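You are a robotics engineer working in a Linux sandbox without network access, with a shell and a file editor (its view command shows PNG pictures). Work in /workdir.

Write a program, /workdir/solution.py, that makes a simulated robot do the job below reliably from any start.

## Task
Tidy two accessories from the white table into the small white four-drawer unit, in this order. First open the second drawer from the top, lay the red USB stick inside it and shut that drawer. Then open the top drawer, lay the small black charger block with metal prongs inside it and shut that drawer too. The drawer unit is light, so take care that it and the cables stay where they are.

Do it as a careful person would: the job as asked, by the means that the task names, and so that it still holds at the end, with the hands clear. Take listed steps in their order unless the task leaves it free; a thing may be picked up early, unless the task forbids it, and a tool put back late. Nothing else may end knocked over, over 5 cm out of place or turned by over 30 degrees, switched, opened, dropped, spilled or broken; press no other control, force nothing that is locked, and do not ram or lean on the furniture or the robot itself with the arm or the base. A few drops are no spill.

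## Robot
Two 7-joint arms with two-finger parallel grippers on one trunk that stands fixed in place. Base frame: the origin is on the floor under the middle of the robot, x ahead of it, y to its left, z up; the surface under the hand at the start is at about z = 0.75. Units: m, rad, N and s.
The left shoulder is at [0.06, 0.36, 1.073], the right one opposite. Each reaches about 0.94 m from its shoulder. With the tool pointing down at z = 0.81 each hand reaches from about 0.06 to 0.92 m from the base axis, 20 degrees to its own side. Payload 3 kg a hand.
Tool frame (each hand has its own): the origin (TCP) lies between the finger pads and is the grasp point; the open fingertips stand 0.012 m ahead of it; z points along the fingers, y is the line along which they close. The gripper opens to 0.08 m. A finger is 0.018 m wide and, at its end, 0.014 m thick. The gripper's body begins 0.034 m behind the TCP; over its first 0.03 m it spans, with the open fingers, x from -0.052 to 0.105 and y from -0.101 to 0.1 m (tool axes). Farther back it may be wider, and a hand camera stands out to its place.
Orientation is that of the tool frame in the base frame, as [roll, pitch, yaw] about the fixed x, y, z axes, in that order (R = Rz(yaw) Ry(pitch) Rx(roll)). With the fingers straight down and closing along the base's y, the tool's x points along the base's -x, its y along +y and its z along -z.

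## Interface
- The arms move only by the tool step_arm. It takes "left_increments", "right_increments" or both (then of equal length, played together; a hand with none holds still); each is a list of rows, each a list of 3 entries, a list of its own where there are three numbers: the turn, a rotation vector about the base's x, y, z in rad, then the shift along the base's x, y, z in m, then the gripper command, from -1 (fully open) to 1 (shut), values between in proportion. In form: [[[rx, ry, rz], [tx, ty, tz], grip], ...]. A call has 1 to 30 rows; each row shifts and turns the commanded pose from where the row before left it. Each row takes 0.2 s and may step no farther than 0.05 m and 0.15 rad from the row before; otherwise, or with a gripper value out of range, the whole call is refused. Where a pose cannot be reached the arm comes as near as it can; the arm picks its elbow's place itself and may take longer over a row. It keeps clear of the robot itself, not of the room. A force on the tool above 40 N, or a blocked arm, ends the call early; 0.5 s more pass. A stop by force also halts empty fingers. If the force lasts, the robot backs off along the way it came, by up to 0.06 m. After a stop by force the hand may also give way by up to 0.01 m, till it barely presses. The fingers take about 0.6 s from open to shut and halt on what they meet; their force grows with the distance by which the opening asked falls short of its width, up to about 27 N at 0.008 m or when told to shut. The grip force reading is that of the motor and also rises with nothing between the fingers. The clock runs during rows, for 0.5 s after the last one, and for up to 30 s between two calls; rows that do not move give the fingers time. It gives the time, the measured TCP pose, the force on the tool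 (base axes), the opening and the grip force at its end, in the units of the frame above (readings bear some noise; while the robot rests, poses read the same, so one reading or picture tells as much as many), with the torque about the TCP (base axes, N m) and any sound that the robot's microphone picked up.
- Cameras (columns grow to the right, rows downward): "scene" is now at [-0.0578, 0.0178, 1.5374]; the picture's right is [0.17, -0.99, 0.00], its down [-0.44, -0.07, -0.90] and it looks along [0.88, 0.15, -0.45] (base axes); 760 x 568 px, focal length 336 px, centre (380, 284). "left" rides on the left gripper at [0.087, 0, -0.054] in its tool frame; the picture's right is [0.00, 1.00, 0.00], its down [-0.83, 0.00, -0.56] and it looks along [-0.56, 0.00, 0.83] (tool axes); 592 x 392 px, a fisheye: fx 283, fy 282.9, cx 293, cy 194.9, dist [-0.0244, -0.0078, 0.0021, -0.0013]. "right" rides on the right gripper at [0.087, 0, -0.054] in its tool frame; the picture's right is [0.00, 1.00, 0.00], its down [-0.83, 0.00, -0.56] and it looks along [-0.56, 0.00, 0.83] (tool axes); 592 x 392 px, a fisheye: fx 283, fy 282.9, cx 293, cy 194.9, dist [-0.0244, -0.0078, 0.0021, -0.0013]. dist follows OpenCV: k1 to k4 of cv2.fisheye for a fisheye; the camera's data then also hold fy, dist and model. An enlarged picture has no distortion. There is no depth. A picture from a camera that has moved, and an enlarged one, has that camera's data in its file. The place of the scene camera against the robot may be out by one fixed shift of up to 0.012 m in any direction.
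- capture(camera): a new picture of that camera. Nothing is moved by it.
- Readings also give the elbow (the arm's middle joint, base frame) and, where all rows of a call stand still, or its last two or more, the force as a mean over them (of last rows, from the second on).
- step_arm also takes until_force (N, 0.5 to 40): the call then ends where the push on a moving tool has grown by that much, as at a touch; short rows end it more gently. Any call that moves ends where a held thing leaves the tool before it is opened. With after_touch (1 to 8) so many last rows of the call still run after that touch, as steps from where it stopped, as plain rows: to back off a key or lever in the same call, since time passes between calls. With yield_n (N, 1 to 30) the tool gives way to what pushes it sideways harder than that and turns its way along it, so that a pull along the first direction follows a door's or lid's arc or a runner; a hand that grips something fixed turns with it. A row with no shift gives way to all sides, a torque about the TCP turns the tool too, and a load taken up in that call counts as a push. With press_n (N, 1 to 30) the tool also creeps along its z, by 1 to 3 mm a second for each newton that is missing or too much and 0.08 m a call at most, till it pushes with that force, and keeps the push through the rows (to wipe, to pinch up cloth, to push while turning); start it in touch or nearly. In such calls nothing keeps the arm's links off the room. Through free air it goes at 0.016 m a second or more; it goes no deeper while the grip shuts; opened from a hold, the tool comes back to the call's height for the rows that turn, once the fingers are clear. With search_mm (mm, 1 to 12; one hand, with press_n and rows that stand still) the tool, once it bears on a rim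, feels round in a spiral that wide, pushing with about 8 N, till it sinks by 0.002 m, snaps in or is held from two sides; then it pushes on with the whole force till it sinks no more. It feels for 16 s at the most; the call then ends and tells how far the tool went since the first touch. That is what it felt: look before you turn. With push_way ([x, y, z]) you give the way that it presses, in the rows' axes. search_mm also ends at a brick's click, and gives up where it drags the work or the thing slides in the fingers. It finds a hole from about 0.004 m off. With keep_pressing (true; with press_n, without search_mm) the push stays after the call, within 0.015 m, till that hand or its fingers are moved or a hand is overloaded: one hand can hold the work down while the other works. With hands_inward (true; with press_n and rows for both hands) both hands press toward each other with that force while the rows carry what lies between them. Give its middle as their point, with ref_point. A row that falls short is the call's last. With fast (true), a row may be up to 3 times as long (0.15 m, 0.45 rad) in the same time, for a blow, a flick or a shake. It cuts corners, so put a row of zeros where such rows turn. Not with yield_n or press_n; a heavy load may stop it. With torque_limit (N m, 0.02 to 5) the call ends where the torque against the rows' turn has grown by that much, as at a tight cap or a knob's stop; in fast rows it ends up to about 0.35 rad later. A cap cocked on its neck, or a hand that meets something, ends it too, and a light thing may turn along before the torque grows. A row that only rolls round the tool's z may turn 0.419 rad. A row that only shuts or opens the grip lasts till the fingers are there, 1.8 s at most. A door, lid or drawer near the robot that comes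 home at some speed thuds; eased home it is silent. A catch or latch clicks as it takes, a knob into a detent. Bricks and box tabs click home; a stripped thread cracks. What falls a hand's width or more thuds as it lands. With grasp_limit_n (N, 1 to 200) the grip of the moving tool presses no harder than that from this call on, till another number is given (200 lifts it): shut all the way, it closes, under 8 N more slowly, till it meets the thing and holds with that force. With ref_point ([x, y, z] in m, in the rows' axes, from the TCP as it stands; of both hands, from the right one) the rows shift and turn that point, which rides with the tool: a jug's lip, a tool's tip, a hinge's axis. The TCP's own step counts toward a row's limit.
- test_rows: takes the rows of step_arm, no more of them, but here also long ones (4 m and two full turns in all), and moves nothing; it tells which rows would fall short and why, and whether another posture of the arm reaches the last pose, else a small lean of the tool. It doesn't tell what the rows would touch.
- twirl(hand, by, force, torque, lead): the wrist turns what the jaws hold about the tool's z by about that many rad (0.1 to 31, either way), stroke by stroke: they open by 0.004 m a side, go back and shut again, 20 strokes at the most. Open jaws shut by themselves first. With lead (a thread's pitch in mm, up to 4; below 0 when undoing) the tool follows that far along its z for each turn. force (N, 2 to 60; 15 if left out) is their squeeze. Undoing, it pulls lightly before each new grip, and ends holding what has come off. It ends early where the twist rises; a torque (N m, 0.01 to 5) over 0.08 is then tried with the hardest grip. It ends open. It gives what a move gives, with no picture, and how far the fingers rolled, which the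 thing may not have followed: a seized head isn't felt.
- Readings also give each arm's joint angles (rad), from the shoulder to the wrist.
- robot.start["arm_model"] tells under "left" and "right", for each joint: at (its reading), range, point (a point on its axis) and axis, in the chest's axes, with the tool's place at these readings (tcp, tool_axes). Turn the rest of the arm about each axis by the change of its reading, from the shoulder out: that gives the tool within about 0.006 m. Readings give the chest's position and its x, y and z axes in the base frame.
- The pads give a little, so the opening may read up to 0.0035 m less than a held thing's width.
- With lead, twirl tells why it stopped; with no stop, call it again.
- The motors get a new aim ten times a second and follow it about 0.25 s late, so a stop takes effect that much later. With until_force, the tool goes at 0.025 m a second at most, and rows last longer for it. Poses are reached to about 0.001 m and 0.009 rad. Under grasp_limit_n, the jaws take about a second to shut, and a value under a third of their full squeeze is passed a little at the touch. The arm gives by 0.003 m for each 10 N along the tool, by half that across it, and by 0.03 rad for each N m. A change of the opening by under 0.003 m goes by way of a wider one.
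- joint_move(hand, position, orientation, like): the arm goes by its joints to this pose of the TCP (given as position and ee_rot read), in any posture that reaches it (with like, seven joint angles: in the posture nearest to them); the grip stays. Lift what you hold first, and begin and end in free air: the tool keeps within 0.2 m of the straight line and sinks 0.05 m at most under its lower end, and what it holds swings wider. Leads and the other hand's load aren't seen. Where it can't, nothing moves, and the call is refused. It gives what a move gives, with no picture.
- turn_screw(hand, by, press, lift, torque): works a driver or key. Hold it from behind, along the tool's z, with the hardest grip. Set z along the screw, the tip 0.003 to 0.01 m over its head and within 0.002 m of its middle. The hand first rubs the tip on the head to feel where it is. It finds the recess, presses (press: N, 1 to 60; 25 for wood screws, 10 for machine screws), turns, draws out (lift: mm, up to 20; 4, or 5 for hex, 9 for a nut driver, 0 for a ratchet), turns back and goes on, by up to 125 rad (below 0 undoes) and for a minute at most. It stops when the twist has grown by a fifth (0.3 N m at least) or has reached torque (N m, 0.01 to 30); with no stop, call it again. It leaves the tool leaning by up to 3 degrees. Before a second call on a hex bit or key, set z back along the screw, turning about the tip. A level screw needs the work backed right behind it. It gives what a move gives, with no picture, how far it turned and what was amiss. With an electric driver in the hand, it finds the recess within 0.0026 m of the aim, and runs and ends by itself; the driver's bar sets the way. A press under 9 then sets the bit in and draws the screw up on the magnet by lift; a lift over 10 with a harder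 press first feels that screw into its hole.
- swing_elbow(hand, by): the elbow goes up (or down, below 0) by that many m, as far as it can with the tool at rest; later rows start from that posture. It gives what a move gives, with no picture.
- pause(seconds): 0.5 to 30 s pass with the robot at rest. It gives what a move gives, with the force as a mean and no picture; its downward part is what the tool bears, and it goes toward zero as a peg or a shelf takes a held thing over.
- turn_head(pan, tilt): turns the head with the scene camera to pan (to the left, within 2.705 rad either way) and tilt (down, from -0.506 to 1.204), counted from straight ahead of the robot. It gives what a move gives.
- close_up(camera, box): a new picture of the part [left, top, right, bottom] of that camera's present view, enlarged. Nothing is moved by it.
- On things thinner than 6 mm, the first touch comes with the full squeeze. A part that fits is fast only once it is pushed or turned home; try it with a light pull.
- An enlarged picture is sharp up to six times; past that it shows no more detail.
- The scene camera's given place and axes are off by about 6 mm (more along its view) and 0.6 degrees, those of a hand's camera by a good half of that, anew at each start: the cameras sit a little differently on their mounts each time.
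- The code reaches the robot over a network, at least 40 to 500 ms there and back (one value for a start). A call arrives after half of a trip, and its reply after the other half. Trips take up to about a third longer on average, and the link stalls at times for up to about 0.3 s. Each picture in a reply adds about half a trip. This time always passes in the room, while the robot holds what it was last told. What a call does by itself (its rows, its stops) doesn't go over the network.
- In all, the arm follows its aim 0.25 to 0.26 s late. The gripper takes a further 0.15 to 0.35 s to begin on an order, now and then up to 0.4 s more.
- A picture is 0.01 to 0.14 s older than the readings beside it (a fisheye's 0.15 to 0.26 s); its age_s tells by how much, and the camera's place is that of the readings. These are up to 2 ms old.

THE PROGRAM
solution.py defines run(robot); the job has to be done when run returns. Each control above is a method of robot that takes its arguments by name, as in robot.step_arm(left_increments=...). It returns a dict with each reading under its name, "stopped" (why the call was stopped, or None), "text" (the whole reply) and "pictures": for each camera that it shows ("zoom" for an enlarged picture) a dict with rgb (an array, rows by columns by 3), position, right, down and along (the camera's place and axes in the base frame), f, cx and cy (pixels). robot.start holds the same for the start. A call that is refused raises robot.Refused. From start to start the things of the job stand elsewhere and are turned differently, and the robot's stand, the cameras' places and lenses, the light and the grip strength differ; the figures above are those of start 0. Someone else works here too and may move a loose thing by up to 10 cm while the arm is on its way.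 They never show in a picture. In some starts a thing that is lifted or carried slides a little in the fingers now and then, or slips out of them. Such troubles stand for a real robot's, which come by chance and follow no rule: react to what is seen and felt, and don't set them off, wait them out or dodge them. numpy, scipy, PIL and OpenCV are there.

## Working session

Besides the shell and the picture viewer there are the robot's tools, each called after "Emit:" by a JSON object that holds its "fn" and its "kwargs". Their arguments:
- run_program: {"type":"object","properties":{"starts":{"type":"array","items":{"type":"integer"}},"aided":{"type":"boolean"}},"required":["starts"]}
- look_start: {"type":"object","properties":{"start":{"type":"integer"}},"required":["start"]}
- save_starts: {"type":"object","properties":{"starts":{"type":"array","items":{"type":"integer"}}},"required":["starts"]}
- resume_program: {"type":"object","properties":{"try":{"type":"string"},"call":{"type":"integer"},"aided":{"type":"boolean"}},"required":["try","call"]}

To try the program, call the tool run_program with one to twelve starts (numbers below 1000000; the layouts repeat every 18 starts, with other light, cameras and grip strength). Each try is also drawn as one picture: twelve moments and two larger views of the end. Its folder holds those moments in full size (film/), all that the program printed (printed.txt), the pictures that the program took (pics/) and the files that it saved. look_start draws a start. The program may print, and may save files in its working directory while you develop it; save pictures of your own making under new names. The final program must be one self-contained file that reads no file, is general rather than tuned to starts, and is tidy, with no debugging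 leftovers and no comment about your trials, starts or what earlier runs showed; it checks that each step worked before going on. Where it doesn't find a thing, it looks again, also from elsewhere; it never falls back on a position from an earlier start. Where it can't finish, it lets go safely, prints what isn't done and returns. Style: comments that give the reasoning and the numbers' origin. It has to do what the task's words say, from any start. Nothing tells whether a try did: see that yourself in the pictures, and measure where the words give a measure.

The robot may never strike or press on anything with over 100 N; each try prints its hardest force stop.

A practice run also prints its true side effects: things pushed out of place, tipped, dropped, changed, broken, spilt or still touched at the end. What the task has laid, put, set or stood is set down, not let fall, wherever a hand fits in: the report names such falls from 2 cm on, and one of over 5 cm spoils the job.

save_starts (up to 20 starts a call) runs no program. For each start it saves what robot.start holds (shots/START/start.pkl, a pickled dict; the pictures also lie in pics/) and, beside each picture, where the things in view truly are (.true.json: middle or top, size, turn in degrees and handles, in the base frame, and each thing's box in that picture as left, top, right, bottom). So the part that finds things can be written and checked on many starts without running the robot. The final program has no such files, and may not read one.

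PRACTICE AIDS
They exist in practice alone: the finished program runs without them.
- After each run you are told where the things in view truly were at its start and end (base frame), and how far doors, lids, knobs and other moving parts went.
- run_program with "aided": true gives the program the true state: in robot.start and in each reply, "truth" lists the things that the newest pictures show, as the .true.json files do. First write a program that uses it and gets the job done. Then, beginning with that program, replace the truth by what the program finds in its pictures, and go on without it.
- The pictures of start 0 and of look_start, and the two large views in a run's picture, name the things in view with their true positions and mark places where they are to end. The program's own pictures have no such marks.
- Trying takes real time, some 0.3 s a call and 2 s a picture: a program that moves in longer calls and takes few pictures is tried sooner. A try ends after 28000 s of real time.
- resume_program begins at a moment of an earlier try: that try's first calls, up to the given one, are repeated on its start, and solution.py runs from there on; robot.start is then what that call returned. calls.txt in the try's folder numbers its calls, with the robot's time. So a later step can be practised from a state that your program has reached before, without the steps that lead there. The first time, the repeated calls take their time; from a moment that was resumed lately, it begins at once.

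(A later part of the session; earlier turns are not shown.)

Emit:
{"fn": "run_program", "kwargs": {"starts": [1,2,3,5,9,12,13,14], "aided": true}}

```text
start 1: the program ran to its end; ended at 45 s after 23 calls; force stops 0; side effects: none; picture: runs/008_start1/film.png
truly, at the start (base frame, m): second mini drawer middle [0.982, -0.006, 0.874], slid to 0.0 (shut 0.0, open 0.15); usb stick middle [0.887, -0.143, 0.754], turned -27.0 degrees; top mini drawer middle [0.982, -0.006, 0.927], slid to 0.0 (shut 0.0, open 0.15); plug charger middle [0.8, 0.12, 0.762], turned -90.0 degrees; thin white cable usb-c plug middle [0.577, 0.058, 0.753], turned 4.0 degrees; beige cable usb-a plug middle [0.603, -0.262, 0.754], turned 132.0 degrees; grey cable usb-a plug middle [0.616, 0.021, 0.754], turned -88.0 degrees; thin white cable middle [0.61, 0.007, 0.752]; grey cable middle [0.589, -0.121, 0.753]; beige cable usb-c plug middle [0.677, -0.247, 0.753], turned -104.0 degrees; ivory cable middle [0.652, -0.152, 0.752]; thick white cable usb-c plug middle [0.697, -0.22, 0.753], turned -42.0 degrees; beige cable middle [0.694, -0.334, 0.753]; ivory cable usb-c plug middle [0.681, -0.001, 0.753], turned 27.0 degrees; thick white cable usb-a plug middle [0.719, -0.331, 0.754], turned -88.0 degrees; ivory cable usb-a plug middle [0.739, -0.252, 0.754], turned -106.0 degrees
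truly, at the end (base frame, m): second mini drawer middle [0.982, -0.006, 0.874], slid to 0.0 (shut 0.0, open 0.15); usb stick middle [0.887, -0.143, 0.754], turned -27.0 degrees; top mini drawer middle [0.982, -0.006, 0.927], slid to 0.0 (shut 0.0, open 0.15); plug charger middle [0.8, 0.12, 0.762], turned -90.0 degrees; ivory cable usb-a plug middle [0.739, -0.252, 0.754], turned -106.0 degrees; thick white cable usb-c plug middle [0.697, -0.22, 0.753], turned -42.0 degrees; grey cable usb-c plug middle [0.727, -0.071, 0.753], turned 131.0 degrees; thick white cable middle [0.754, -0.316, 0.754]; beige cable usb-c plug middle [0.677, -0.247, 0.753], turned -104.0 degrees; ivory cable middle [0.652, -0.152, 0.752]; thick white cable usb-a plug middle [0.719, -0.331, 0.754], turned -88.0 degrees; beige cable middle [0.694, -0.334, 0.753]; third mini drawer middle [0.982, -0.006, 0.822], slid to 0.0 (shut 0.0, open 0.15); thin white cable usb-a plug middle [0.761, 0.025, 0.754], turned 177.0 degrees; mini drawer unit middle [1.001, -0.006, 0.864], turned -90.0 degrees; ivory cable usb-c plug middle [0.681, -0.001, 0.753], turned 27.0 degrees
truly, parts that move: second mini drawer slides from 0 (shut) to 150 (open) mm: 0 at the start, 0 to 0 on the way, 0 at the end; top mini drawer slides from 0 (shut) to 150 (open) mm: 0 at the start, 0 to 0 on the way, 0 at the end; third mini drawer slides from 0 (shut) to 150 (open) mm: 0 at the start, 0 to 0 on the way, 0 at the end; bottom mini drawer slides from 0 (shut) to 150 (open) mm: 0 at the start, 0 to 0 on the way, 0 at the end
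r [ 0.42 -0.42  1.12] err [-1.2  1.6  2.2] 0.3 F [0.8, 1.6, 0.7] T [0.01, 0.02, 0.01] w 0.0801 0.0 q [-0.03 -0.62 -0.11  2.52 -0.07  1.23 -0.1 ] el 1.3781 t 1.8
l [0.42 0.35 1.12] err [-0.4  0.7 -0.1] 0.3 F [-0.7, -0.3, -0.9] T [0.03, -0.01, 0.0] w 0.0803 0.0 q [ 0.13 -0.63 -0.09  2.54 -0.05  1.23  0.07] el 1.3772 t 3.7
r [ 0.78  -0.046  1.03 ] err [ 0.5 -0.9 -0.2] 0.2 F [-0.7, -0.1, 0.9] T [0.01, 0.01, 0.02] w 0.0801 0.0 q [ 0.32  0.59  0.13  1.47 -0.27  0.68  0.42] el 1.2907 t 11.7
r [ 0.58 -0.25  1.1 ] err [ 0.6 -0.3  2.5] 0.4 F [-0.8, -0.1, 0.3] T [0.0, 0.02, 0.01] w 0.0801 0.1 q [ 0.16 -0.22  0.06  2.35 -0.09  0.68  0.29] el 1.4004 t 15.6
r [ 0.64  -0.106  1.05 ] err [-0.2  0.5  0.2] 0.3 F [0.4, -0.4, 0.5] T [-0.01, -0.05, 0.0] w 0.0801 0.0 q [ 0.48  0.14  0.05  2.32 -2.49  1.    1.17] el 1.3751 t 20.0
r [ 0.78  -0.006  0.892] err [-0.9  0.6  0. ] 0.3 F [0.1, 1.1, -0.6] T [-0.01, 0.0, 0.02] w 0.0801 0.1 q [ 0.5   0.87  0.08  1.59 -2.49  1.03  1.12] el 1.2135 t 22.8
r [ 0.64  -0.106  1.05 ] err [-1.5  1.   0.8] 0.2 F [0.5, 0.8, 0.5] T [-0.03, 0.02, -0.05] w 0.0801 0.1 q [ 0.48  0.13  0.06  2.32 -2.49  1.    1.17] el 1.3756 t 26.6
r [ 0.5 -0.3  1.1] err [-0.1  0.1  0.1] 0.3 F [-0.3, 0.1, 0.2] T [-0.01, -0.01, 0.0] w 0.0801 0.1 q [ 0.06 -0.34  0.07  2.35  0.03  1.12  0.11] el 1.3965 t 31.1
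l [0.78 0.14 0.89] err [ 1.6 -1.2 -0.9] 0.3 F [0.3, 0.2, 0.1] T [0.02, 0.0, 0.03] w 0.0803 0.1 q [ 0.27  0.71  0.03  1.6  -0.01  0.52 -0.05] el 1.2623 t 35.0
l [0.45 0.33 1.1 ] err [ 0.1  0.  -0.4] 0.2 F [-0.5, 0.2, -0.1] T [0.01, 0.0, 0.0] w 0.0803 0.1 q [ 0.15 -0.51 -0.07  2.5  -0.03  1.14  0.1 ] el 1.3898 t 39.6
r [ 0.82  -0.183  0.89 ] err [ 0.  -0.1 -0.8] 0.4 F [-0.1, 0.0, -0.3] T [-0.03, 0.01, 0.0] w 0.0801 0.0 q [ 0.2   0.78  0.04  1.51 -0.24  0.5   0.42] el 1.2413 t 43.3

start 2: the program ran to its end; ended at 36 s after 23 calls; force stops 0; side effects: none; picture: runs/008_start2/film.png
truly, at the start (base frame, m): second mini drawer middle [0.932, 0.043, 0.874], slid to 0.0 (shut 0.0, open 0.15); usb stick middle [0.954, -0.257, 0.754], turned 72.0 degrees; top mini drawer middle [0.932, 0.043, 0.927], slid to 0.0 (shut 0.0, open 0.15); plug charger middle [0.75, 0.17, 0.762], turned -90.0 degrees; beige cable usb-c plug middle [0.627, -0.197, 0.753], turned -104.0 degrees; ivory cable usb-a plug middle [0.689, -0.202, 0.754], turned -106.0 degrees; thick white cable usb-c plug middle [0.647, -0.17, 0.753], turned -42.0 degrees; thick white cable usb-a plug middle [0.669, -0.281, 0.754], turned -88.0 degrees; beige cable middle [0.644, -0.284, 0.753]; thick white cable middle [0.704, -0.266, 0.754]; beige cable usb-a plug middle [0.553, -0.212, 0.754], turned 132.0 degrees; ivory cable middle [0.601, -0.103, 0.752]; grey cable middle [0.539, -0.071, 0.753]; grey cable usb-c plug middle [0.677, -0.021, 0.753], turned 131.0 degrees; thin white cable usb-c plug middle [0.527, 0.108, 0.753], turned 4.0 degrees; grey cable usb-a plug middle [0.566, 0.071, 0.754], turned -89.0 degrees
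truly, at the end (base frame, m): second mini drawer middle [0.932, 0.043, 0.874], slid to 0.0 (shut 0.0, open 0.15); usb stick middle [0.954, -0.257, 0.754], turned 72.0 degrees; drawer top [0.928, 0.043, 0.865], turned -90.0 degrees; top mini drawer middle [0.932, 0.043, 0.927], slid to 0.0 (shut 0.0, open 0.15); plug charger middle [0.75, 0.17, 0.762], turned -90.0 degrees; drawer top [0.928, 0.043, 0.917], turned -90.0 degrees; thick white cable middle [0.704, -0.266, 0.754]; thick white cable usb-a plug middle [0.669, -0.281, 0.754], turned -88.0 degrees; ivory cable usb-a plug middle [0.689, -0.202, 0.754], turned -106.0 degrees; beige cable middle [0.644, -0.284, 0.753]; thick white cable usb-c plug middle [0.647, -0.17, 0.753], turned -42.0 degrees; beige cable usb-c plug middle [0.627, -0.197, 0.753], turned -104.0 degrees; beige cable usb-a plug middle [0.553, -0.212, 0.754], turned 132.0 degrees; ivory cable middle [0.601, -0.103, 0.752]; grey cable usb-c plug middle [0.677, -0.021, 0.753], turned 131.0 degrees; third mini drawer middle [0.932, 0.043, 0.822], slid to 0.0 (shut 0.0, open 0.15)
truly, parts that move: second mini drawer slides from 0 (shut) to 150 (open) mm: 0 at the start, 0 to 0 on the way, 0 at the end; top mini drawer slides from 0 (shut) to 150 (open) mm: 0 at the start, 0 to 0 on the way, 0 at the end; third mini drawer slides from 0 (shut) to 150 (open) mm: 0 at the start, 0 to 0 on the way, 0 at the end; bottom mini drawer slides from 0 (shut) to 150 (open) mm: 0 at the start, 0 to 0 on the way, 0 at the end
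r [ 0.42 -0.42  1.12] err [ 0.  -0.7  0.7] 0.0 F [-0.1, 0.2, -0.7] T [-0.02, -0.07, 0.01] w 0.0798 0.0 q [-0.02 -0.61 -0.12  2.52 -0.08  1.23 -0.1 ] el 1.3762 t 3.0
l [0.42 0.35 1.12] err [ 0.7 -2.5  0. ] 0.2 F [-0.2, 0.1, 0.6] T [-0.01, -0.02, 0.02] w 0.0801 0.0 q [ 0.03 -0.62  0.    2.54  0.    1.23  0.03] el 1.3782 t 4.4
l [0.73  0.084 1.03 ] err [-0.5 -0.2  0.3] 0.1 F [0.0, -0.5, 0.1] T [-0.01, 0.0, -0.01] w 0.0801 0.1 q [ 0.23  0.4   0.18  1.78 -0.3   0.56  0.44] el 1.3315 t 9.7
l [0.58 0.25 1.1 ] err [ 0.   0.7 -0.4] 0.3 F [0.2, 0.4, -0.7] T [0.05, 0.0, 0.01] w 0.0801 0.1 q [ 0.1  -0.23  0.12  2.36 -0.08  0.66  0.27] el 1.4011 t 12.0
l [0.64  0.144 1.05 ] err [-0.3 -0.5 -0.1] 0.3 F [0.4, 0.4, -0.2] T [-0.03, -0.07, 0.02] w 0.0801 0.1 q [ 0.48  0.09 -0.02  2.37 -2.56  0.98  1.23] el 1.3801 t 16.2
l [0.73  0.044 0.892] err [ 1.3 -1.1  0.2] 0.2 F [-0.1, 0.1, 0.3] T [0.04, 0.03, 0.0] w 0.0801 0.1 q [ 0.52  0.72  0.04  1.85 -2.52  1.11  1.23] el 1.2551 t 18.6
l [0.64  0.144 1.05 ] err [-0.8 -0.2 -2.4] 0.4 F [0.2, 0.0, -0.6] T [-0.02, -0.03, 0.03] w 0.0801 0.0 q [ 0.46  0.09  0.    2.37 -2.57  0.97  1.23] el 1.3799 t 20.9
l [0.5 0.3 1.1] err [ 0.1  0.6 -0.1] 0.2 F [0.4, -0.6, -0.3] T [-0.03, 0.02, 0.0] w 0.0801 0.0 q [ 0.06 -0.34  0.07  2.35  0.03  1.12  0.11] el 1.3965 t 25.2
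l [0.73 0.19 0.89] err [-0.2  0.4  1.5] 0.3 F [-0.4, 0.1, 0.6] T [0.02, 0.0, 0.01] w 0.0801 0.1 q [ 0.12  0.55  0.13  1.9  -0.07  0.4  -0.07] el 1.3023 t 28.2
l [0.45 0.33 1.1 ] err [-2.3 -0.4 -0.3] 0.4 F [0.4, -0.3, -0.3] T [-0.02, 0.0, -0.01] w 0.0801 0.1 q [ 0.02 -0.52  0.06  2.51  0.03  1.14  0.04] el 1.3878 t 31.3
r [ 0.82  -0.297  0.89 ] err [-3.1 -0.6 -0.6] 0.2 F [-0.4, -0.3, 0.5] T [0.0, -0.03, -0.03] w 0.0798 0.1 q [ 0.12  0.71 -0.04  1.63 -0.02  0.42  0.11] el 1.2569 t 35.7

start 3: the program ran to its end; ended at 37 s after 23 calls; force stops 0; side effects: none; picture: runs/008_start3/film.png
truly, at the start (base frame, m): second mini drawer middle [0.982, -0.006, 0.874], slid to 0.0 (shut 0.0, open 0.15); usb stick middle [0.898, -0.354, 0.754], turned 55.0 degrees; top mini drawer middle [0.982, -0.006, 0.927], slid to 0.0 (shut 0.0, open 0.15); plug charger middle [0.8, 0.12, 0.762], turned -90.0 degrees; thin white cable usb-c plug middle [0.577, 0.058, 0.753], turned 4.0 degrees; grey cable usb-a plug middle [0.616, 0.021, 0.754], turned -88.0 degrees; thin white cable middle [0.61, 0.007, 0.752]; ivory cable usb-c plug middle [0.681, -0.001, 0.753], turned 27.0 degrees; thin white cable usb-a plug middle [0.761, 0.025, 0.754], turned 177.0 degrees; beige cable usb-a plug middle [0.603, -0.262, 0.754], turned 132.0 degrees; beige cable usb-c plug middle [0.677, -0.247, 0.753], turned -104.0 degrees; beige cable middle [0.694, -0.334, 0.753]; grey cable usb-c plug middle [0.727, -0.071, 0.753], turned 131.0 degrees; thick white cable usb-c plug middle [0.697, -0.22, 0.753], turned -42.0 degrees
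truly, at the end (base frame, m): second mini drawer middle [0.982, -0.006, 0.874], slid to 0.0 (shut 0.0, open 0.15); usb stick middle [0.898, -0.354, 0.754], turned 55.0 degrees; drawer top [0.978, -0.006, 0.865], turned -90.0 degrees; top mini drawer middle [0.982, -0.006, 0.927], slid to 0.0 (shut 0.0, open 0.15); plug charger middle [0.8, 0.12, 0.762], turned -90.0 degrees; drawer top [0.978, -0.006, 0.917], turned -90.0 degrees; thick white cable middle [0.754, -0.316, 0.754]; thick white cable usb-a plug middle [0.719, -0.331, 0.754], turned -88.0 degrees; beige cable middle [0.694, -0.334, 0.753]; ivory cable usb-a plug middle [0.739, -0.252, 0.754], turned -106.0 degrees; beige cable usb-c plug middle [0.677, -0.247, 0.753], turned -104.0 degrees; thick white cable usb-c plug middle [0.697, -0.22, 0.753], turned -42.0 degrees; beige cable usb-a plug middle [0.603, -0.262, 0.754], turned 132.0 degrees; ivory cable middle [0.652, -0.152, 0.752]; grey cable usb-c plug middle [0.727, -0.071, 0.753], turned 131.0 degrees; grey cable middle [0.589, -0.121, 0.753]
truly, parts that move: second mini drawer slides from 0 (shut) to 150 (open) mm: 0 at the start, 0 to 0 on the way, 0 at the end; top mini drawer slides from 0 (shut) to 150 (open) mm: 0 at the start, 0 to 0 on the way, 0 at the end; third mini drawer slides from 0 (shut) to 150 (open) mm: 0 at the start, 0 to 0 on the way, 0 at the end; bottom mini drawer slides from 0 (shut) to 150 (open) mm: 0 at the start, 0 to 0 on the way, 0 at the end
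r [ 0.42 -0.42  1.12] err [ 1.2 -2.3 -0.4] 0.2 F [-0.5, -0.3, 0.1] T [0.03, 0.02, 0.03] w 0.08 0.0 q [-0.03 -0.61 -0.12  2.52 -0.07  1.22 -0.11] el 1.3781 t 1.8
l [0.42 0.35 1.12] err [-0.4  0.3 -1.6] 0.2 F [-0.7, -0.2, -0.4] T [0.01, 0.07, 0.0] w 0.0797 0.0 q [ 0.04 -0.63 -0.02  2.54 -0.01  1.22  0.03] el 1.3816 t 3.9
r [ 0.78  -0.046  1.03 ] err [-1.4  1.  -1.3] 0.2 F [0.2, -0.2, 0.0] T [0.0, -0.04, 0.01] w 0.08 0.0 q [ 0.33  0.59  0.12  1.48 -0.27  0.67  0.42] el 1.2923 t 9.8
r [ 0.58 -0.25  1.1 ] err [-0.2 -0.9 -1.5] 0.4 F [-0.8, -0.6, -0.3] T [-0.02, 0.01, -0.05] w 0.08 0.0 q [ 0.16 -0.22  0.05  2.36 -0.09  0.67  0.28] el 1.4027 t 12.6
r [ 0.64  -0.106  1.05 ] err [-0.8  0.2  0.3] 0.1 F [-0.1, -0.4, -0.3] T [0.0, 0.04, -0.01] w 0.08 0.0 q [ 0.48  0.14  0.05  2.32 -2.48  0.99  1.17] el 1.376 t 16.7
r [ 0.78  -0.006  0.892] err [-1.1 -0.7 -0.6] 0.0 F [0.0, 0.7, 0.1] T [0.01, -0.01, 0.03] w 0.08 0.0 q [ 0.49  0.87  0.08  1.59 -2.49  1.02  1.13] el 1.2139 t 19.1
r [ 0.64  -0.106  1.05 ] err [-0.1  1.2  0.5] 0.1 F [-0.5, -0.4, 0.3] T [0.0, -0.02, 0.01] w 0.08 0.0 q [ 0.47  0.14  0.06  2.31 -2.49  0.99  1.17] el 1.3795 t 21.3
r [ 0.5 -0.3  1.1] err [ 0.2 -0.3  0.4] 0.3 F [0.3, 0.0, 0.1] T [0.0, -0.02, -0.03] w 0.08 0.1 q [ 0.06 -0.34  0.07  2.35  0.02  1.12  0.12] el 1.3976 t 25.5
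l [0.78 0.14 0.89] err [-0.1 -0.1 -1.8] 0.2 F [0.1, -0.7, 0.1] T [-0.01, 0.01, 0.01] w 0.0797 0.0 q [ 0.21  0.71  0.1   1.61 -0.08  0.51 -0.01] el 1.2612 t 29.1
l [0.45 0.33 1.1 ] err [-0.3 -0.8  0.3] 0.3 F [-0.3, -0.4, -0.2] T [0.0, 0.0, -0.01] w 0.0797 0.1 q [ 0.06 -0.51  0.02  2.5   0.    1.15  0.08] el 1.3876 t 33.1
r [ 0.82  -0.394  0.89 ] err [-0.5 -1.6  0.1] 0.1 F [0.2, 0.3, 0.1] T [0.0, 0.01, 0.02] w 0.08 0.0 q [-0.06  0.71  0.02  1.63  0.02  0.42 -0.07] el 1.2558 t 36.3

start 5: the program ran to its end; ended at 36 s after 23 calls; force stops 0; side effects: none; picture: runs/008_start5/film.png
truly, at the start (base frame, m): second mini drawer middle [0.932, 0.043, 0.874], slid to 0.0 (shut 0.0, open 0.15); usb stick middle [0.906, -0.356, 0.754], turned 7.0 degrees; top mini drawer middle [0.932, 0.043, 0.927], slid to 0.0 (shut 0.0, open 0.15); plug charger middle [0.75, 0.17, 0.762], turned -90.0 degrees; beige cable usb-a plug middle [0.553, -0.212, 0.754], turned 132.0 degrees; beige cable usb-c plug middle [0.627, -0.197, 0.753], turned -104.0 degrees; thick white cable usb-c plug middle [0.647, -0.17, 0.753], turned -42.0 degrees; ivory cable middle [0.601, -0.103, 0.752]; grey cable middle [0.539, -0.071, 0.753]; beige cable middle [0.644, -0.284, 0.753]; ivory cable usb-a plug middle [0.689, -0.202, 0.754], turned -106.0 degrees; thick white cable usb-a plug middle [0.669, -0.281, 0.754], turned -88.0 degrees; thick white cable middle [0.704, -0.266, 0.754]; grey cable usb-c plug middle [0.677, -0.021, 0.753], turned 131.0 degrees; thin white cable middle [0.56, 0.057, 0.752]; ivory cable usb-c plug middle [0.631, 0.049, 0.753], turned 27.0 degrees
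truly, at the end (base frame, m): second mini drawer middle [0.932, 0.043, 0.874], slid to 0.0 (shut 0.0, open 0.15); usb stick middle [0.906, -0.356, 0.754], turned 7.0 degrees; top mini drawer middle [0.932, 0.043, 0.927], slid to 0.0 (shut 0.0, open 0.15); plug charger middle [0.75, 0.17, 0.762], turned -90.0 degrees; thick white cable middle [0.704, -0.266, 0.754]; thick white cable usb-a plug middle [0.669, -0.281, 0.754], turned -88.0 degrees; beige cable middle [0.644, -0.284, 0.753]; ivory cable usb-a plug middle [0.689, -0.202, 0.754], turned -106.0 degrees; beige cable usb-c plug middle [0.627, -0.197, 0.753], turned -104.0 degrees; thick white cable usb-c plug middle [0.647, -0.17, 0.753], turned -42.0 degrees; beige cable usb-a plug middle [0.553, -0.212, 0.754], turned 132.0 degrees; black phone middle [0.694, -0.731, 0.754], turned 82.0 degrees; ivory cable middle [0.601, -0.103, 0.752]; station power switch middle [1.006, -0.737, 0.782], turned to -12.0 degrees (shut -12.0, open 12.0); thin white cable usb-c plug middle [0.527, 0.108, 0.753], turned 4.0 degrees; grey cable usb-c plug middle [0.677, -0.021, 0.753], turned 131.0 degrees
truly, parts that move: second mini drawer slides from 0 (shut) to 150 (open) mm: 0 at the start, 0 to 0 on the way, 0 at the end; top mini drawer slides from 0 (shut) to 150 (open) mm: 0 at the start, 0 to 0 on the way, 0 at the end; third mini drawer slides from 0 (shut) to 150 (open) mm: 0 at the start, 0 to 0 on the way, 0 at the end; bottom mini drawer slides from 0 (shut) to 150 (open) mm: 0 at the start, 0 to 0 on the way, 0 at the end; station power switch turns from -12 (shut) to 12 (open) degrees: -12 at the start, -12 to -12 on the way, -12 at the end
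r [ 0.42 -0.42  1.12] err [ 0.3 -1.1  1.1] 0.2 F [-0.5, -0.5, 0.9] T [0.0, -0.01, 0.01] w 0.0799 0.0 q [ 0.04 -0.62 -0.18  2.52 -0.1   1.23 -0.07] el 1.3754 t 2.1
l [0.42 0.35 1.12] err [-2.6 -0.4  0.3] 0.3 F [0.0, 0.7, 0.1] T [0.04, 0.01, 0.0] w 0.0799 0.1 q [ 0.04 -0.64 -0.01  2.54 -0.    1.23  0.03] el 1.375 t 3.5
l [0.73  0.084 1.03 ] err [-0.3  0.3  0.3] 0.1 F [-0.2, 0.3, 0.4] T [0.0, -0.01, 0.02] w 0.0799 0.1 q [ 0.24  0.4   0.18  1.78 -0.3   0.56  0.43] el 1.3348 t 9.2
l [0.58 0.25 1.1 ] err [ 0.2  0.4 -1. ] 0.1 F [0.7, 0.3, -0.1] T [-0.02, 0.0, 0.02] w 0.0799 0.0 q [ 0.11 -0.22  0.11  2.36 -0.08  0.67  0.27] el 1.3997 t 11.6
l [0.64  0.144 1.05 ] err [-0.2 -0.4 -0.1] 0.2 F [0.5, 0.1, 0.7] T [0.01, -0.01, -0.01] w 0.0799 0.0 q [ 0.42  0.09  0.04  2.37 -2.57  0.97  1.22] el 1.3801 t 15.8
l [0.73  0.044 0.892] err [0.  0.4 1.5] 0.1 F [0.8, -1.3, 0.0] T [0.0, 0.02, -0.01] w 0.0799 0.1 q [ 0.52  0.72  0.04  1.86 -2.52  1.11  1.23] el 1.2557 t 18.3
l [0.64  0.144 1.05 ] err [1.5 1.7 0.5] 0.3 F [-0.6, -0.1, -0.4] T [0.0, 0.02, 0.01] w 0.0799 0.0 q [ 0.46  0.09  0.    2.37 -2.58  0.96  1.23] el 1.3783 t 20.7
l [0.5 0.3 1.1] err [0.  0.1 0.4] 0.2 F [-0.8, -0.4, -0.3] T [0.0, -0.02, 0.03] w 0.0799 0.0 q [ 0.04 -0.34  0.08  2.35  0.03  1.12  0.11] el 1.3995 t 25.1
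l [0.73 0.19 0.89] err [-1.3  1.4  0.1] 0.2 F [0.2, -0.1, 0.7] T [0.0, 0.01, -0.01] w 0.0799 0.1 q [ 0.12  0.55  0.13  1.9  -0.07  0.39 -0.07] el 1.3021 t 28.1
l [0.45 0.33 1.1 ] err [ 0.2  0.8 -0.7] 0.4 F [0.0, 0.7, 0.0] T [-0.01, -0.01, 0.0] w 0.0799 0.1 q [ 0.01 -0.51  0.06  2.51  0.03  1.14  0.05] el 1.388 t 31.4
r [ 0.82  -0.396  0.89 ] err [-1.  -1.2 -0.8] 0.2 F [-0.6, 0.1, 0.3] T [0.02, -0.01, 0.04] w 0.0799 0.0 q [ 0.04  0.72 -0.1   1.63  0.19  0.42 -0.18] el 1.2571 t 35.0

start 9: the program ran to its end; ended at 36 s after 23 calls; force stops 0; side effects: none; picture: runs/008_start9/film.png
truly, at the start (base frame, m): second mini drawer middle [0.982, -0.007, 0.874], slid to 0.0 (shut 0.0, open 0.15); usb stick middle [0.91, -0.168, 0.754], turned -131.0 degrees; top mini drawer middle [0.982, -0.007, 0.927], slid to 0.0 (shut 0.0, open 0.15); plug charger middle [0.8, 0.12, 0.762], turned -90.0 degrees; thin white cable usb-c plug middle [0.577, 0.058, 0.753], turned 4.0 degrees; beige cable usb-a plug middle [0.603, -0.262, 0.754], turned 132.0 degrees; beige cable usb-c plug middle [0.677, -0.247, 0.753], turned -104.0 degrees; ivory cable middle [0.651, -0.153, 0.752]; thick white cable usb-c plug middle [0.697, -0.22, 0.753], turned -42.0 degrees; grey cable usb-a plug middle [0.616, 0.021, 0.754], turned -89.0 degrees; grey cable middle [0.589, -0.121, 0.753]; ivory cable usb-a plug middle [0.739, -0.252, 0.754], turned -106.0 degrees; thin white cable middle [0.61, 0.007, 0.752]; beige cable middle [0.694, -0.334, 0.753]; thick white cable usb-a plug middle [0.719, -0.331, 0.754], turned -88.0 degrees; ivory cable usb-c plug middle [0.681, -0.001, 0.753], turned 27.0 degrees
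truly, at the end (base frame, m): second mini drawer middle [0.982, -0.007, 0.874], slid to 0.0 (shut 0.0, open 0.15); usb stick middle [0.91, -0.168, 0.754], turned -131.0 degrees; top mini drawer middle [0.982, -0.007, 0.927], slid to 0.0 (shut 0.0, open 0.15); plug charger middle [0.8, 0.12, 0.762], turned -90.0 degrees; ivory cable usb-a plug middle [0.739, -0.252, 0.754], turned -106.0 degrees; thick white cable usb-c plug middle [0.697, -0.22, 0.753], turned -42.0 degrees; thick white cable middle [0.754, -0.316, 0.754]; beige cable usb-c plug middle [0.677, -0.247, 0.753], turned -104.0 degrees; thick white cable usb-a plug middle [0.719, -0.331, 0.754], turned -88.0 degrees; grey cable usb-c plug middle [0.727, -0.071, 0.753], turned 131.0 degrees; ivory cable middle [0.651, -0.153, 0.752]; beige cable middle [0.694, -0.334, 0.753]; beige cable usb-a plug middle [0.603, -0.262, 0.754], turned 132.0 degrees; third mini drawer middle [0.982, -0.007, 0.822], slid to 0.0 (shut 0.0, open 0.15); thin white cable usb-a plug middle [0.761, 0.025, 0.754], turned 177.0 degrees; mini drawer unit middle [1.001, -0.007, 0.864], turned -90.0 degrees
truly, parts that move: second mini drawer slides from 0 (shut) to 150 (open) mm: 0 at the start, 0 to 0 on the way, 0 at the end; top mini drawer slides from 0 (shut) to 150 (open) mm: 0 at the start, 0 to 0 on the way, 0 at the end; third mini drawer slides from 0 (shut) to 150 (open) mm: 0 at the start, 0 to 0 on the way, 0 at the end; bottom mini drawer slides from 0 (shut) to 150 (open) mm: 0 at the start, 0 to 0 on the way, 0 at the end
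r [ 0.42 -0.42  1.12] err [-1.3  1.1 -0.9] 0.1 F [-0.8, -0.3, 0.2] T [-0.02, 0.01, 0.0] w 0.0799 0.1 q [ 0.   -0.62 -0.14  2.53 -0.08  1.23 -0.09] el 1.3793 t 2.2
l [0.42 0.35 1.12] err [ 0.   0.9 -0.2] 0.1 F [0.2, 0.2, 0.3] T [0.03, -0.01, 0.0] w 0.0799 0.1 q [ 0.08 -0.62 -0.04  2.54 -0.03  1.23  0.05] el 1.3779 t 4.1
r [ 0.78  -0.046  1.03 ] err [-1.4 -0.4  0.6] 0.3 F [-0.7, -0.4, -0.1] T [-0.03, 0.02, -0.02] w 0.0799 0.0 q [ 0.34  0.58  0.11  1.48 -0.25  0.67  0.4 ] el 1.2947 t 9.5
r [ 0.58 -0.25  1.1 ] err [-1.1  1.   0.2] 0.3 F [0.1, -0.4, -0.9] T [-0.04, 0.0, -0.02] w 0.0799 0.0 q [ 0.19 -0.23  0.04  2.36 -0.11  0.67  0.3 ] el 1.3992 t 11.8
r [ 0.64  -0.106  1.05 ] err [ 0.3  0.  -0.3] 0.2 F [-0.7, -0.4, 0.0] T [0.01, -0.01, -0.01] w 0.0799 0.1 q [ 0.5   0.14  0.04  2.31 -2.49  1.    1.17] el 1.3747 t 15.8
r [ 0.78  -0.006  0.892] err [-0.2 -1.1 -1.2] 0.2 F [-0.1, 1.0, -0.1] T [0.0, -0.01, -0.02] w 0.0799 0.1 q [ 0.5   0.87  0.06  1.58 -2.49  1.02  1.13] el 1.2144 t 18.1
r [ 0.64  -0.106  1.05 ] err [ 0.6  0.4 -0.8] 0.2 F [-0.3, 0.6, 0.6] T [0.02, 0.0, 0.02] w 0.0799 0.1 q [ 0.49  0.14  0.04  2.31 -2.49  1.    1.17] el 1.3735 t 20.9
r [ 0.5 -0.3  1.1] err [-0.4  0.2 -0.1] 0.2 F [0.4, -0.4, 0.0] T [-0.01, 0.02, -0.01] w 0.0799 0.0 q [ 0.13 -0.34  0.01  2.35  0.    1.12  0.13] el 1.3989 t 25.7
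l [0.78 0.14 0.89] err [-1.1 -0.3 -0.7] 0.2 F [-0.3, -0.7, -0.7] T [0.02, 0.01, 0.02] w 0.0799 0.0 q [ 0.24  0.7   0.07  1.62 -0.05  0.51 -0.03] el 1.2603 t 29.3
l [0.45 0.33 1.1 ] err [ 0.   1.5 -0.7] 0.4 F [0.7, 0.9, -1.5] T [0.0, 0.0, 0.02] w 0.0799 0.0 q [ 0.09 -0.51 -0.02  2.5  -0.01  1.14  0.08] el 1.3892 t 32.2
r [ 0.82  -0.208  0.89 ] err [-0.5  0.4  0. ] 0.3 F [0.1, 0.0, 0.0] T [-0.01, -0.01, 0.03] w 0.0799 0.0 q [ 0.21  0.76 -0.01  1.55 -0.16  0.47  0.34] el 1.2436 t 35.4

start 12: the program ran to its end; ended at 40 s after 23 calls; force stops 0; side effects: none; picture: runs/008_start12/film.png
truly, at the start (base frame, m): second mini drawer middle [0.982, 0.093, 0.874], slid to 0.0 (shut 0.0, open 0.15); usb stick middle [0.891, -0.248, 0.754], turned -121.0 degrees; top mini drawer middle [0.982, 0.093, 0.927], slid to 0.0 (shut 0.0, open 0.15); plug charger middle [0.8, 0.22, 0.762], turned -90.0 degrees; thin white cable usb-c plug middle [0.577, 0.158, 0.753], turned 4.0 degrees; grey cable usb-a plug middle [0.616, 0.121, 0.754], turned -89.0 degrees; thin white cable middle [0.61, 0.107, 0.752]; ivory cable usb-c plug middle [0.681, 0.099, 0.753], turned 27.0 degrees; thin white cable usb-a plug middle [0.761, 0.125, 0.754], turned 177.0 degrees; beige cable usb-a plug middle [0.603, -0.162, 0.754], turned 132.0 degrees; beige cable usb-c plug middle [0.677, -0.147, 0.753], turned -104.0 degrees; thick white cable usb-c plug middle [0.697, -0.12, 0.753], turned -42.0 degrees; beige cable middle [0.694, -0.234, 0.753]; ivory cable middle [0.651, -0.053, 0.752]; thick white cable usb-a plug middle [0.719, -0.231, 0.754], turned -88.0 degrees; grey cable middle [0.589, -0.021, 0.753]
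truly, at the end (base frame, m): second mini drawer middle [0.982, 0.093, 0.874], slid to 0.0 (shut 0.0, open 0.15); usb stick middle [0.891, -0.248, 0.754], turned -121.0 degrees; drawer top [0.978, 0.093, 0.865], turned -90.0 degrees; top mini drawer middle [0.982, 0.093, 0.927], slid to 0.0 (shut 0.0, open 0.15); plug charger middle [0.8, 0.22, 0.762], turned -90.0 degrees; drawer top [0.978, 0.093, 0.917], turned -90.0 degrees; thick white cable middle [0.754, -0.216, 0.754]; thick white cable usb-a plug middle [0.719, -0.231, 0.754], turned -88.0 degrees; beige cable middle [0.694, -0.234, 0.753]; ivory cable usb-a plug middle [0.739, -0.152, 0.754], turned -106.0 degrees; beige cable usb-c plug middle [0.677, -0.147, 0.753], turned -104.0 degrees; thick white cable usb-c plug middle [0.697, -0.12, 0.753], turned -42.0 degrees; beige cable usb-a plug middle [0.603, -0.162, 0.754], turned 132.0 degrees; ivory cable middle [0.651, -0.053, 0.752]; grey cable usb-c plug middle [0.727, 0.029, 0.753], turned 131.0 degrees; grey cable middle [0.589, -0.021, 0.753]
truly, parts that move: second mini drawer slides from 0 (shut) to 150 (open) mm: 0 at the start, 0 to 0 on the way, 0 at the end; top mini drawer slides from 0 (shut) to 150 (open) mm: 0 at the start, 0 to 0 on the way, 0 at the end; third mini drawer slides from 0 (shut) to 150 (open) mm: 0 at the start, 0 to 0 on the way, 0 at the end; bottom mini drawer slides from 0 (shut) to 150 (open) mm: 0 at the start, 0 to 0 on the way, 0 at the end
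r [ 0.42 -0.42  1.12] err [0.1 0.5 3. ] 0.2 F [0.1, 0.3, 0.3] T [-0.01, 0.03, 0.0] w 0.08 0.0 q [ 0.06 -0.62 -0.19  2.52 -0.11  1.24 -0.06] el 1.3753 t 2.3
l [0.42 0.35 1.12] err [-0.9 -1.3 -1. ] 0.1 F [0.3, 0.0, 0.1] T [0.01, 0.02, 0.01] w 0.08 0.1 q [ 0.04 -0.63 -0.01  2.54 -0.01  1.23  0.04] el 1.3744 t 4.2
l [0.78  0.134 1.03 ] err [-1.6 -0.1 -0.6] 0.3 F [-0.3, -0.7, -0.2] T [0.05, -0.02, 0.01] w 0.08 0.2 q [ 0.21  0.48  0.11  1.66 -0.2   0.58  0.27] el 1.3143 t 10.6
l [0.58 0.25 1.1 ] err [-1.3  0.9 -0.8] 0.2 F [0.4, -0.5, -0.6] T [0.03, 0.07, 0.01] w 0.08 0.0 q [ 0.14 -0.23  0.08  2.36 -0.09  0.66  0.28] el 1.3977 t 13.5
l [0.64  0.194 1.05 ] err [-0.6  0.3  0. ] 0.2 F [-0.8, -0.7, -0.2] T [-0.03, 0.01, 0.01] w 0.08 0.0 q [ 0.23  0.04  0.13  2.43 -2.69  0.95  1.29] el 1.3845 t 18.0
l [0.78  0.094 0.892] err [-2.2 -0.4  0.9] 0.1 F [-0.1, -0.4, -0.7] T [0.03, 0.0, -0.03] w 0.08 0.0 q [ 0.3   0.77  0.16  1.78 -2.67  1.07  1.21] el 1.2473 t 20.6
l [0.64  0.194 1.05 ] err [-0.1 -0.5  0.6] 0.3 F [0.4, -0.7, -0.6] T [-0.03, -0.01, -0.01] w 0.08 0.1 q [ 0.23  0.04  0.14  2.43 -2.69  0.95  1.29] el 1.3821 t 23.2
l [0.5 0.3 1.1] err [ 0.  -0.3  0.1] 0.2 F [0.3, -0.4, 0.8] T [0.01, -0.04, 0.02] w 0.08 0.1 q [ 0.07 -0.33  0.06  2.35  0.02  1.13  0.12] el 1.4014 t 27.8
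l [0.78 0.24 0.89] err [ 0.7 -3.1  1.8] 0.1 F [0.5, 0.8, 0.2] T [0.02, 0.02, 0.01] w 0.08 0.1 q [ 0.07  0.65  0.1   1.72  0.    0.48 -0.21] el 1.2777 t 31.0
l [0.45 0.33 1.1 ] err [-0.5  0.4  1.2] 0.1 F [-0.3, 0.8, -0.5] T [0.0, 0.0, 0.03] w 0.08 0.1 q [ 0.03 -0.51  0.04  2.5   0.02  1.15  0.06] el 1.3892 t 34.9
r [ 0.82  -0.288  0.89 ] err [-0.3  0.8 -2.1] 0.3 F [0.0, -0.2, 0.4] T [0.0, 0.01, -0.02] w 0.08 0.1 q [ 0.18  0.73 -0.09  1.61  0.04  0.43  0.09] el 1.2524 t 38.7

start 13: the program ran to its end; ended at 41 s after 23 calls; force stops 0; side effects: none; picture: runs/008_start13/film.png
truly, at the start (base frame, m): second mini drawer middle [0.982, -0.057, 0.874], slid to 0.0 (shut 0.0, open 0.15); usb stick middle [0.904, -0.479, 0.754], turned -147.0 degrees; top mini drawer middle [0.982, -0.057, 0.927], slid to 0.0 (shut 0.0, open 0.15); plug charger middle [0.8, 0.07, 0.762], turned -90.0 degrees; grey cable middle [0.589, -0.171, 0.753]; beige cable usb-a plug middle [0.603, -0.312, 0.754], turned 132.0 degrees; ivory cable middle [0.651, -0.203, 0.752]; beige cable usb-c plug middle [0.677, -0.297, 0.753], turned -104.0 degrees; thick white cable usb-c plug middle [0.697, -0.27, 0.753], turned -42.0 degrees
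truly, at the end (base frame, m): second mini drawer middle [0.982, -0.057, 0.874], slid to 0.0 (shut 0.0, open 0.15); usb stick middle [0.904, -0.479, 0.754], turned -147.0 degrees; drawer top [0.978, -0.057, 0.865], turned -90.0 degrees; top mini drawer middle [0.982, -0.057, 0.927], slid to 0.0 (shut 0.0, open 0.15); plug charger middle [0.8, 0.07, 0.762], turned -90.0 degrees; thick white cable middle [0.753, -0.366, 0.754]; thick white cable usb-a plug middle [0.719, -0.381, 0.754], turned -88.0 degrees; beige cable middle [0.694, -0.384, 0.753]; ivory cable usb-a plug middle [0.739, -0.302, 0.754], turned -106.0 degrees; beige cable usb-c plug middle [0.677, -0.297, 0.753], turned -104.0 degrees; thick white cable usb-c plug middle [0.697, -0.27, 0.753], turned -42.0 degrees; beige cable usb-a plug middle [0.603, -0.312, 0.754], turned 132.0 degrees; black phone middle [0.744, -0.831, 0.754], turned 82.0 degrees; ivory cable middle [0.651, -0.203, 0.752]; station power switch middle [1.056, -0.837, 0.782], turned to -12.0 degrees (shut -12.0, open 12.0); blue phone middle [0.753, -0.92, 0.754], turned 94.0 degrees
truly, parts that move: second mini drawer slides from 0 (shut) to 150 (open) mm: 0 at the start, 0 to 0 on the way, 0 at the end; top mini drawer slides from 0 (shut) to 150 (open) mm: 0 at the start, 0 to 0 on the way, 0 at the end; third mini drawer slides from 0 (shut) to 150 (open) mm: 0 at the start, 0 to 0 on the way, 0 at the end; bottom mini drawer slides from 0 (shut) to 150 (open) mm: 0 at the start, 0 to 0 on the way, 0 at the end; station power switch turns from -12 (shut) to 12 (open) degrees: -12 at the start, -12 to -12 on the way, -12 at the end
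r [ 0.42 -0.42  1.12] err [-0.1  0.6  0.2] 0.3 F [-0.5, -0.4, -1.0] T [-0.04, 0.06, 0.0] w 0.0798 0.0 q [-0.05 -0.61 -0.1   2.52 -0.06  1.23 -0.11] el 1.377 t 1.9
l [0.42 0.35 1.12] err [0.6 0.2 0.2] 0.0 F [0.6, -1.0, 0.0] T [-0.03, 0.02, 0.02] w 0.0798 0.0 q [ 0.08 -0.62 -0.04  2.53 -0.03  1.23  0.05] el 1.3773 t 4.5
r [ 0.78  -0.096  1.03 ] err [ 1.2  0.1 -0.5] 0.1 F [-0.4, -0.4, 0.5] T [0.0, -0.04, 0.0] w 0.0798 0.1 q [ 0.26  0.53  0.12  1.58 -0.23  0.62  0.33] el 1.3053 t 10.8
r [ 0.58 -0.25  1.1 ] err [-0.5 -1.2 -0.6] 0.1 F [0.5, -0.4, -0.1] T [0.05, 0.02, 0.04] w 0.0798 0.0 q [ 0.14 -0.23  0.07  2.36 -0.1   0.67  0.29] el 1.3981 t 14.3
r [ 0.64  -0.156  1.05 ] err [0.6 0.6 0.4] 0.2 F [0.2, 0.2, 0.1] T [0.0, 0.0, 0.0] w 0.0798 0.1 q [ 0.42  0.08  0.02  2.38 -2.6   0.96  1.24] el 1.3797 t 18.8
r [ 0.78  -0.056  0.892] err [0.  1.4 0. ] 0.2 F [-0.2, 0.6, -0.1] T [-0.01, 0.01, 0.02] w 0.0798 0.0 q [ 0.47  0.81  0.03  1.69 -2.56  1.02  1.22] el 1.2282 t 21.2
r [ 0.64  -0.156  1.05 ] err [ 1.4  2.9 -0.2] 0.2 F [-1.0, 0.0, 0.4] T [-0.01, -0.05, 0.01] w 0.0798 0.1 q [ 0.45  0.09 -0.    2.38 -2.59  0.96  1.24] el 1.3809 t 23.9
r [ 0.5 -0.3  1.1] err [0. 1. 0.] 0.2 F [0.7, -0.2, 0.6] T [0.01, 0.0, 0.0] w 0.0798 0.0 q [ 0.13 -0.34  0.01  2.35  0.    1.12  0.14] el 1.4 t 28.3
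l [0.78 0.09 0.89] err [-0.4 -1.5 -1.6] 0.3 F [0.0, -0.6, 0.5] T [-0.02, -0.03, -0.01] w 0.0798 0.0 q [ 0.29  0.76  0.09  1.52 -0.11  0.55  0.08] el 1.2483 t 32.2
l [0.45 0.33 1.1 ] err [ 0.3 -1.4 -0.6] 0.4 F [1.0, -0.8, 0.2] T [0.04, 0.0, 0.01] w 0.0798 0.0 q [ 0.1  -0.51 -0.02  2.5  -0.    1.14  0.08] el 1.387 t 36.0
r [ 0.82  -0.519  0.89 ] err [ 1.2 -1.5 -0.1] 0.2 F [0.5, 0.2, 0.5] T [0.0, 0.01, 0.05] w 0.0798 0.1 q [-0.18  0.77 -0.04  1.52  0.22  0.48 -0.38] el 1.2428 t 40.4

start 14: the program ran to its end; ended at 42 s after 23 calls; force stops 0; side effects: none; picture: runs/008_start14/film.png
truly, at the start (base frame, m): second mini drawer middle [0.932, 0.144, 0.874], slid to 0.0 (shut 0.0, open 0.15); usb stick middle [0.95, -0.213, 0.754], turned 118.0 degrees; top mini drawer middle [0.932, 0.144, 0.927], slid to 0.0 (shut 0.0, open 0.15); plug charger middle [0.75, 0.27, 0.762], turned -90.0 degrees; beige cable middle [0.644, -0.184, 0.753]; thick white cable usb-a plug middle [0.669, -0.181, 0.754], turned -88.0 degrees; thick white cable middle [0.704, -0.166, 0.754]; beige cable usb-c plug middle [0.627, -0.097, 0.753], turned -104.0 degrees; ivory cable usb-a plug middle [0.689, -0.102, 0.754], turned -106.0 degrees; beige cable usb-a plug middle [0.553, -0.112, 0.754], turned 132.0 degrees; thick white cable usb-c plug middle [0.647, -0.07, 0.753], turned -42.0 degrees; thin white cable usb-c plug middle [0.527, 0.208, 0.753], turned 4.0 degrees; grey cable usb-a plug middle [0.566, 0.171, 0.754], turned -88.0 degrees; ivory cable middle [0.602, -0.002, 0.752]; thin white cable middle [0.56, 0.157, 0.752]; ivory cable usb-c plug middle [0.631, 0.149, 0.753], turned 27.0 degrees
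truly, at the end (base frame, m): second mini drawer middle [0.932, 0.144, 0.874], slid to 0.0 (shut 0.0, open 0.15); usb stick middle [0.95, -0.213, 0.754], turned 118.0 degrees; drawer top [0.928, 0.144, 0.865], turned -90.0 degrees; top mini drawer middle [0.932, 0.144, 0.927], slid to 0.0 (shut 0.0, open 0.15); plug charger middle [0.75, 0.27, 0.762], turned -90.0 degrees; thick white cable middle [0.704, -0.166, 0.754]; thick white cable usb-a plug middle [0.669, -0.181, 0.754], turned -88.0 degrees; beige cable middle [0.644, -0.184, 0.753]; ivory cable usb-a plug middle [0.689, -0.102, 0.754], turned -106.0 degrees; beige cable usb-c plug middle [0.627, -0.097, 0.753], turned -104.0 degrees; thick white cable usb-c plug middle [0.647, -0.07, 0.753], turned -42.0 degrees; beige cable usb-a plug middle [0.553, -0.112, 0.754], turned 132.0 degrees; ivory cable middle [0.602, -0.002, 0.752]; thin white cable usb-c plug middle [0.527, 0.208, 0.753], turned 4.0 degrees; grey cable usb-c plug middle [0.677, 0.079, 0.753], turned 131.0 degrees; grey cable usb-a plug middle [0.566, 0.171, 0.754], turned -88.0 degrees
truly, parts that move: second mini drawer slides from 0 (shut) to 150 (open) mm: 0 at the start, 0 to 0 on the way, 0 at the end; top mini drawer slides from 0 (shut) to 150 (open) mm: 0 at the start, 0 to 0 on the way, 0 at the end; third mini drawer slides from 0 (shut) to 150 (open) mm: 0 at the start, 0 to 0 on the way, 0 at the end; bottom mini drawer slides from 0 (shut) to 150 (open) mm: 0 at the start, 0 to 0 on the way, 0 at the end
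r [ 0.42 -0.42  1.12] err [-2.1  1.4  0.6] 0.2 F [0.6, 0.7, 0.0] T [0.0, 0.03, -0.02] w 0.08 0.0 q [-0.01 -0.62 -0.13  2.53 -0.08  1.23 -0.09] el 1.3783 t 2.3
l [0.42 0.35 1.12] err [ 0.1 -1.6 -1.1] 0.0 F [0.2, 0.1, -0.7] T [0.0, -0.01, 0.0] w 0.0801 0.0 q [ 0.05 -0.62 -0.01  2.54 -0.01  1.23  0.04] el 1.3794 t 4.8
l [0.73  0.184 1.03 ] err [ 2.2 -2.5  0.6] 0.4 F [0.0, -0.2, 0.6] T [-0.04, 0.03, -0.01] w 0.0801 0.1 q [ 0.17  0.31  0.1   1.92 -0.13  0.49  0.19] el 1.3503 t 11.0
l [0.58 0.25 1.1 ] err [ 0.9 -0.3 -1.6] 0.5 F [0.7, -0.9, -0.3] T [0.07, 0.0, -0.02] w 0.0801 0.0 q [ 0.14 -0.22  0.08  2.36 -0.09  0.66  0.29] el 1.3977 t 13.6
l [0.64  0.244 1.05 ] err [-0.4 -0.2 -0.5] 0.2 F [-0.1, -0.1, -0.5] T [-0.01, -0.02, -0.02] w 0.0801 0.1 q [ 0.14  0.01  0.12  2.47 -2.82  0.94  1.38] el 1.3873 t 19.0
l [0.73  0.144 0.892] err [-2.1 -1.8 -0.1] 0.2 F [0.2, 0.6, -0.1] T [0.03, -0.01, 0.02] w 0.0801 0.1 q [ 0.24  0.63  0.18  2.05 -2.74  1.17  1.29] el 1.2805 t 21.5
l [0.64  0.244 1.05 ] err [-2.6 -1.   2.4] 0.2 F [0.0, -1.2, 0.2] T [-0.02, 0.03, 0.04] w 0.0801 0.0 q [ 0.13 -0.    0.13  2.48 -2.82  0.93  1.37] el 1.3886 t 25.1
l [0.5 0.3 1.1] err [-0.3  0.3 -0.3] 0.4 F [-0.2, 0.3, 0.5] T [-0.01, 0.01, -0.02] w 0.0801 0.0 q [ 0.12 -0.34  0.02  2.36  0.    1.12  0.13] el 1.3954 t 30.6
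l [0.73 0.29 0.89] err [ 1.5 -0.7 -1.1] 0.2 F [-0.4, 0.5, -0.1] T [-0.01, 0.02, 0.0] w 0.0801 0.0 q [ 0.04  0.51  0.06  1.96  0.13  0.37 -0.37] el 1.3071 t 33.5
l [0.45 0.33 1.1 ] err [ 0.3  0.2 -1.8] 0.4 F [0.0, 0.7, -0.1] T [-0.02, 0.0, -0.01] w 0.0801 0.1 q [ 0.07 -0.51  0.01  2.51  0.    1.13  0.07] el 1.389 t 36.9
r [ 0.82  -0.253  0.89 ] err [-0.4 -0.8 -0.5] 0.2 F [0.6, 0.8, -0.4] T [0.04, 0.0, 0.02] w 0.08 0.0 q [ 0.18  0.73 -0.04  1.59 -0.07  0.44  0.21] el 1.2518 t 40.9
```

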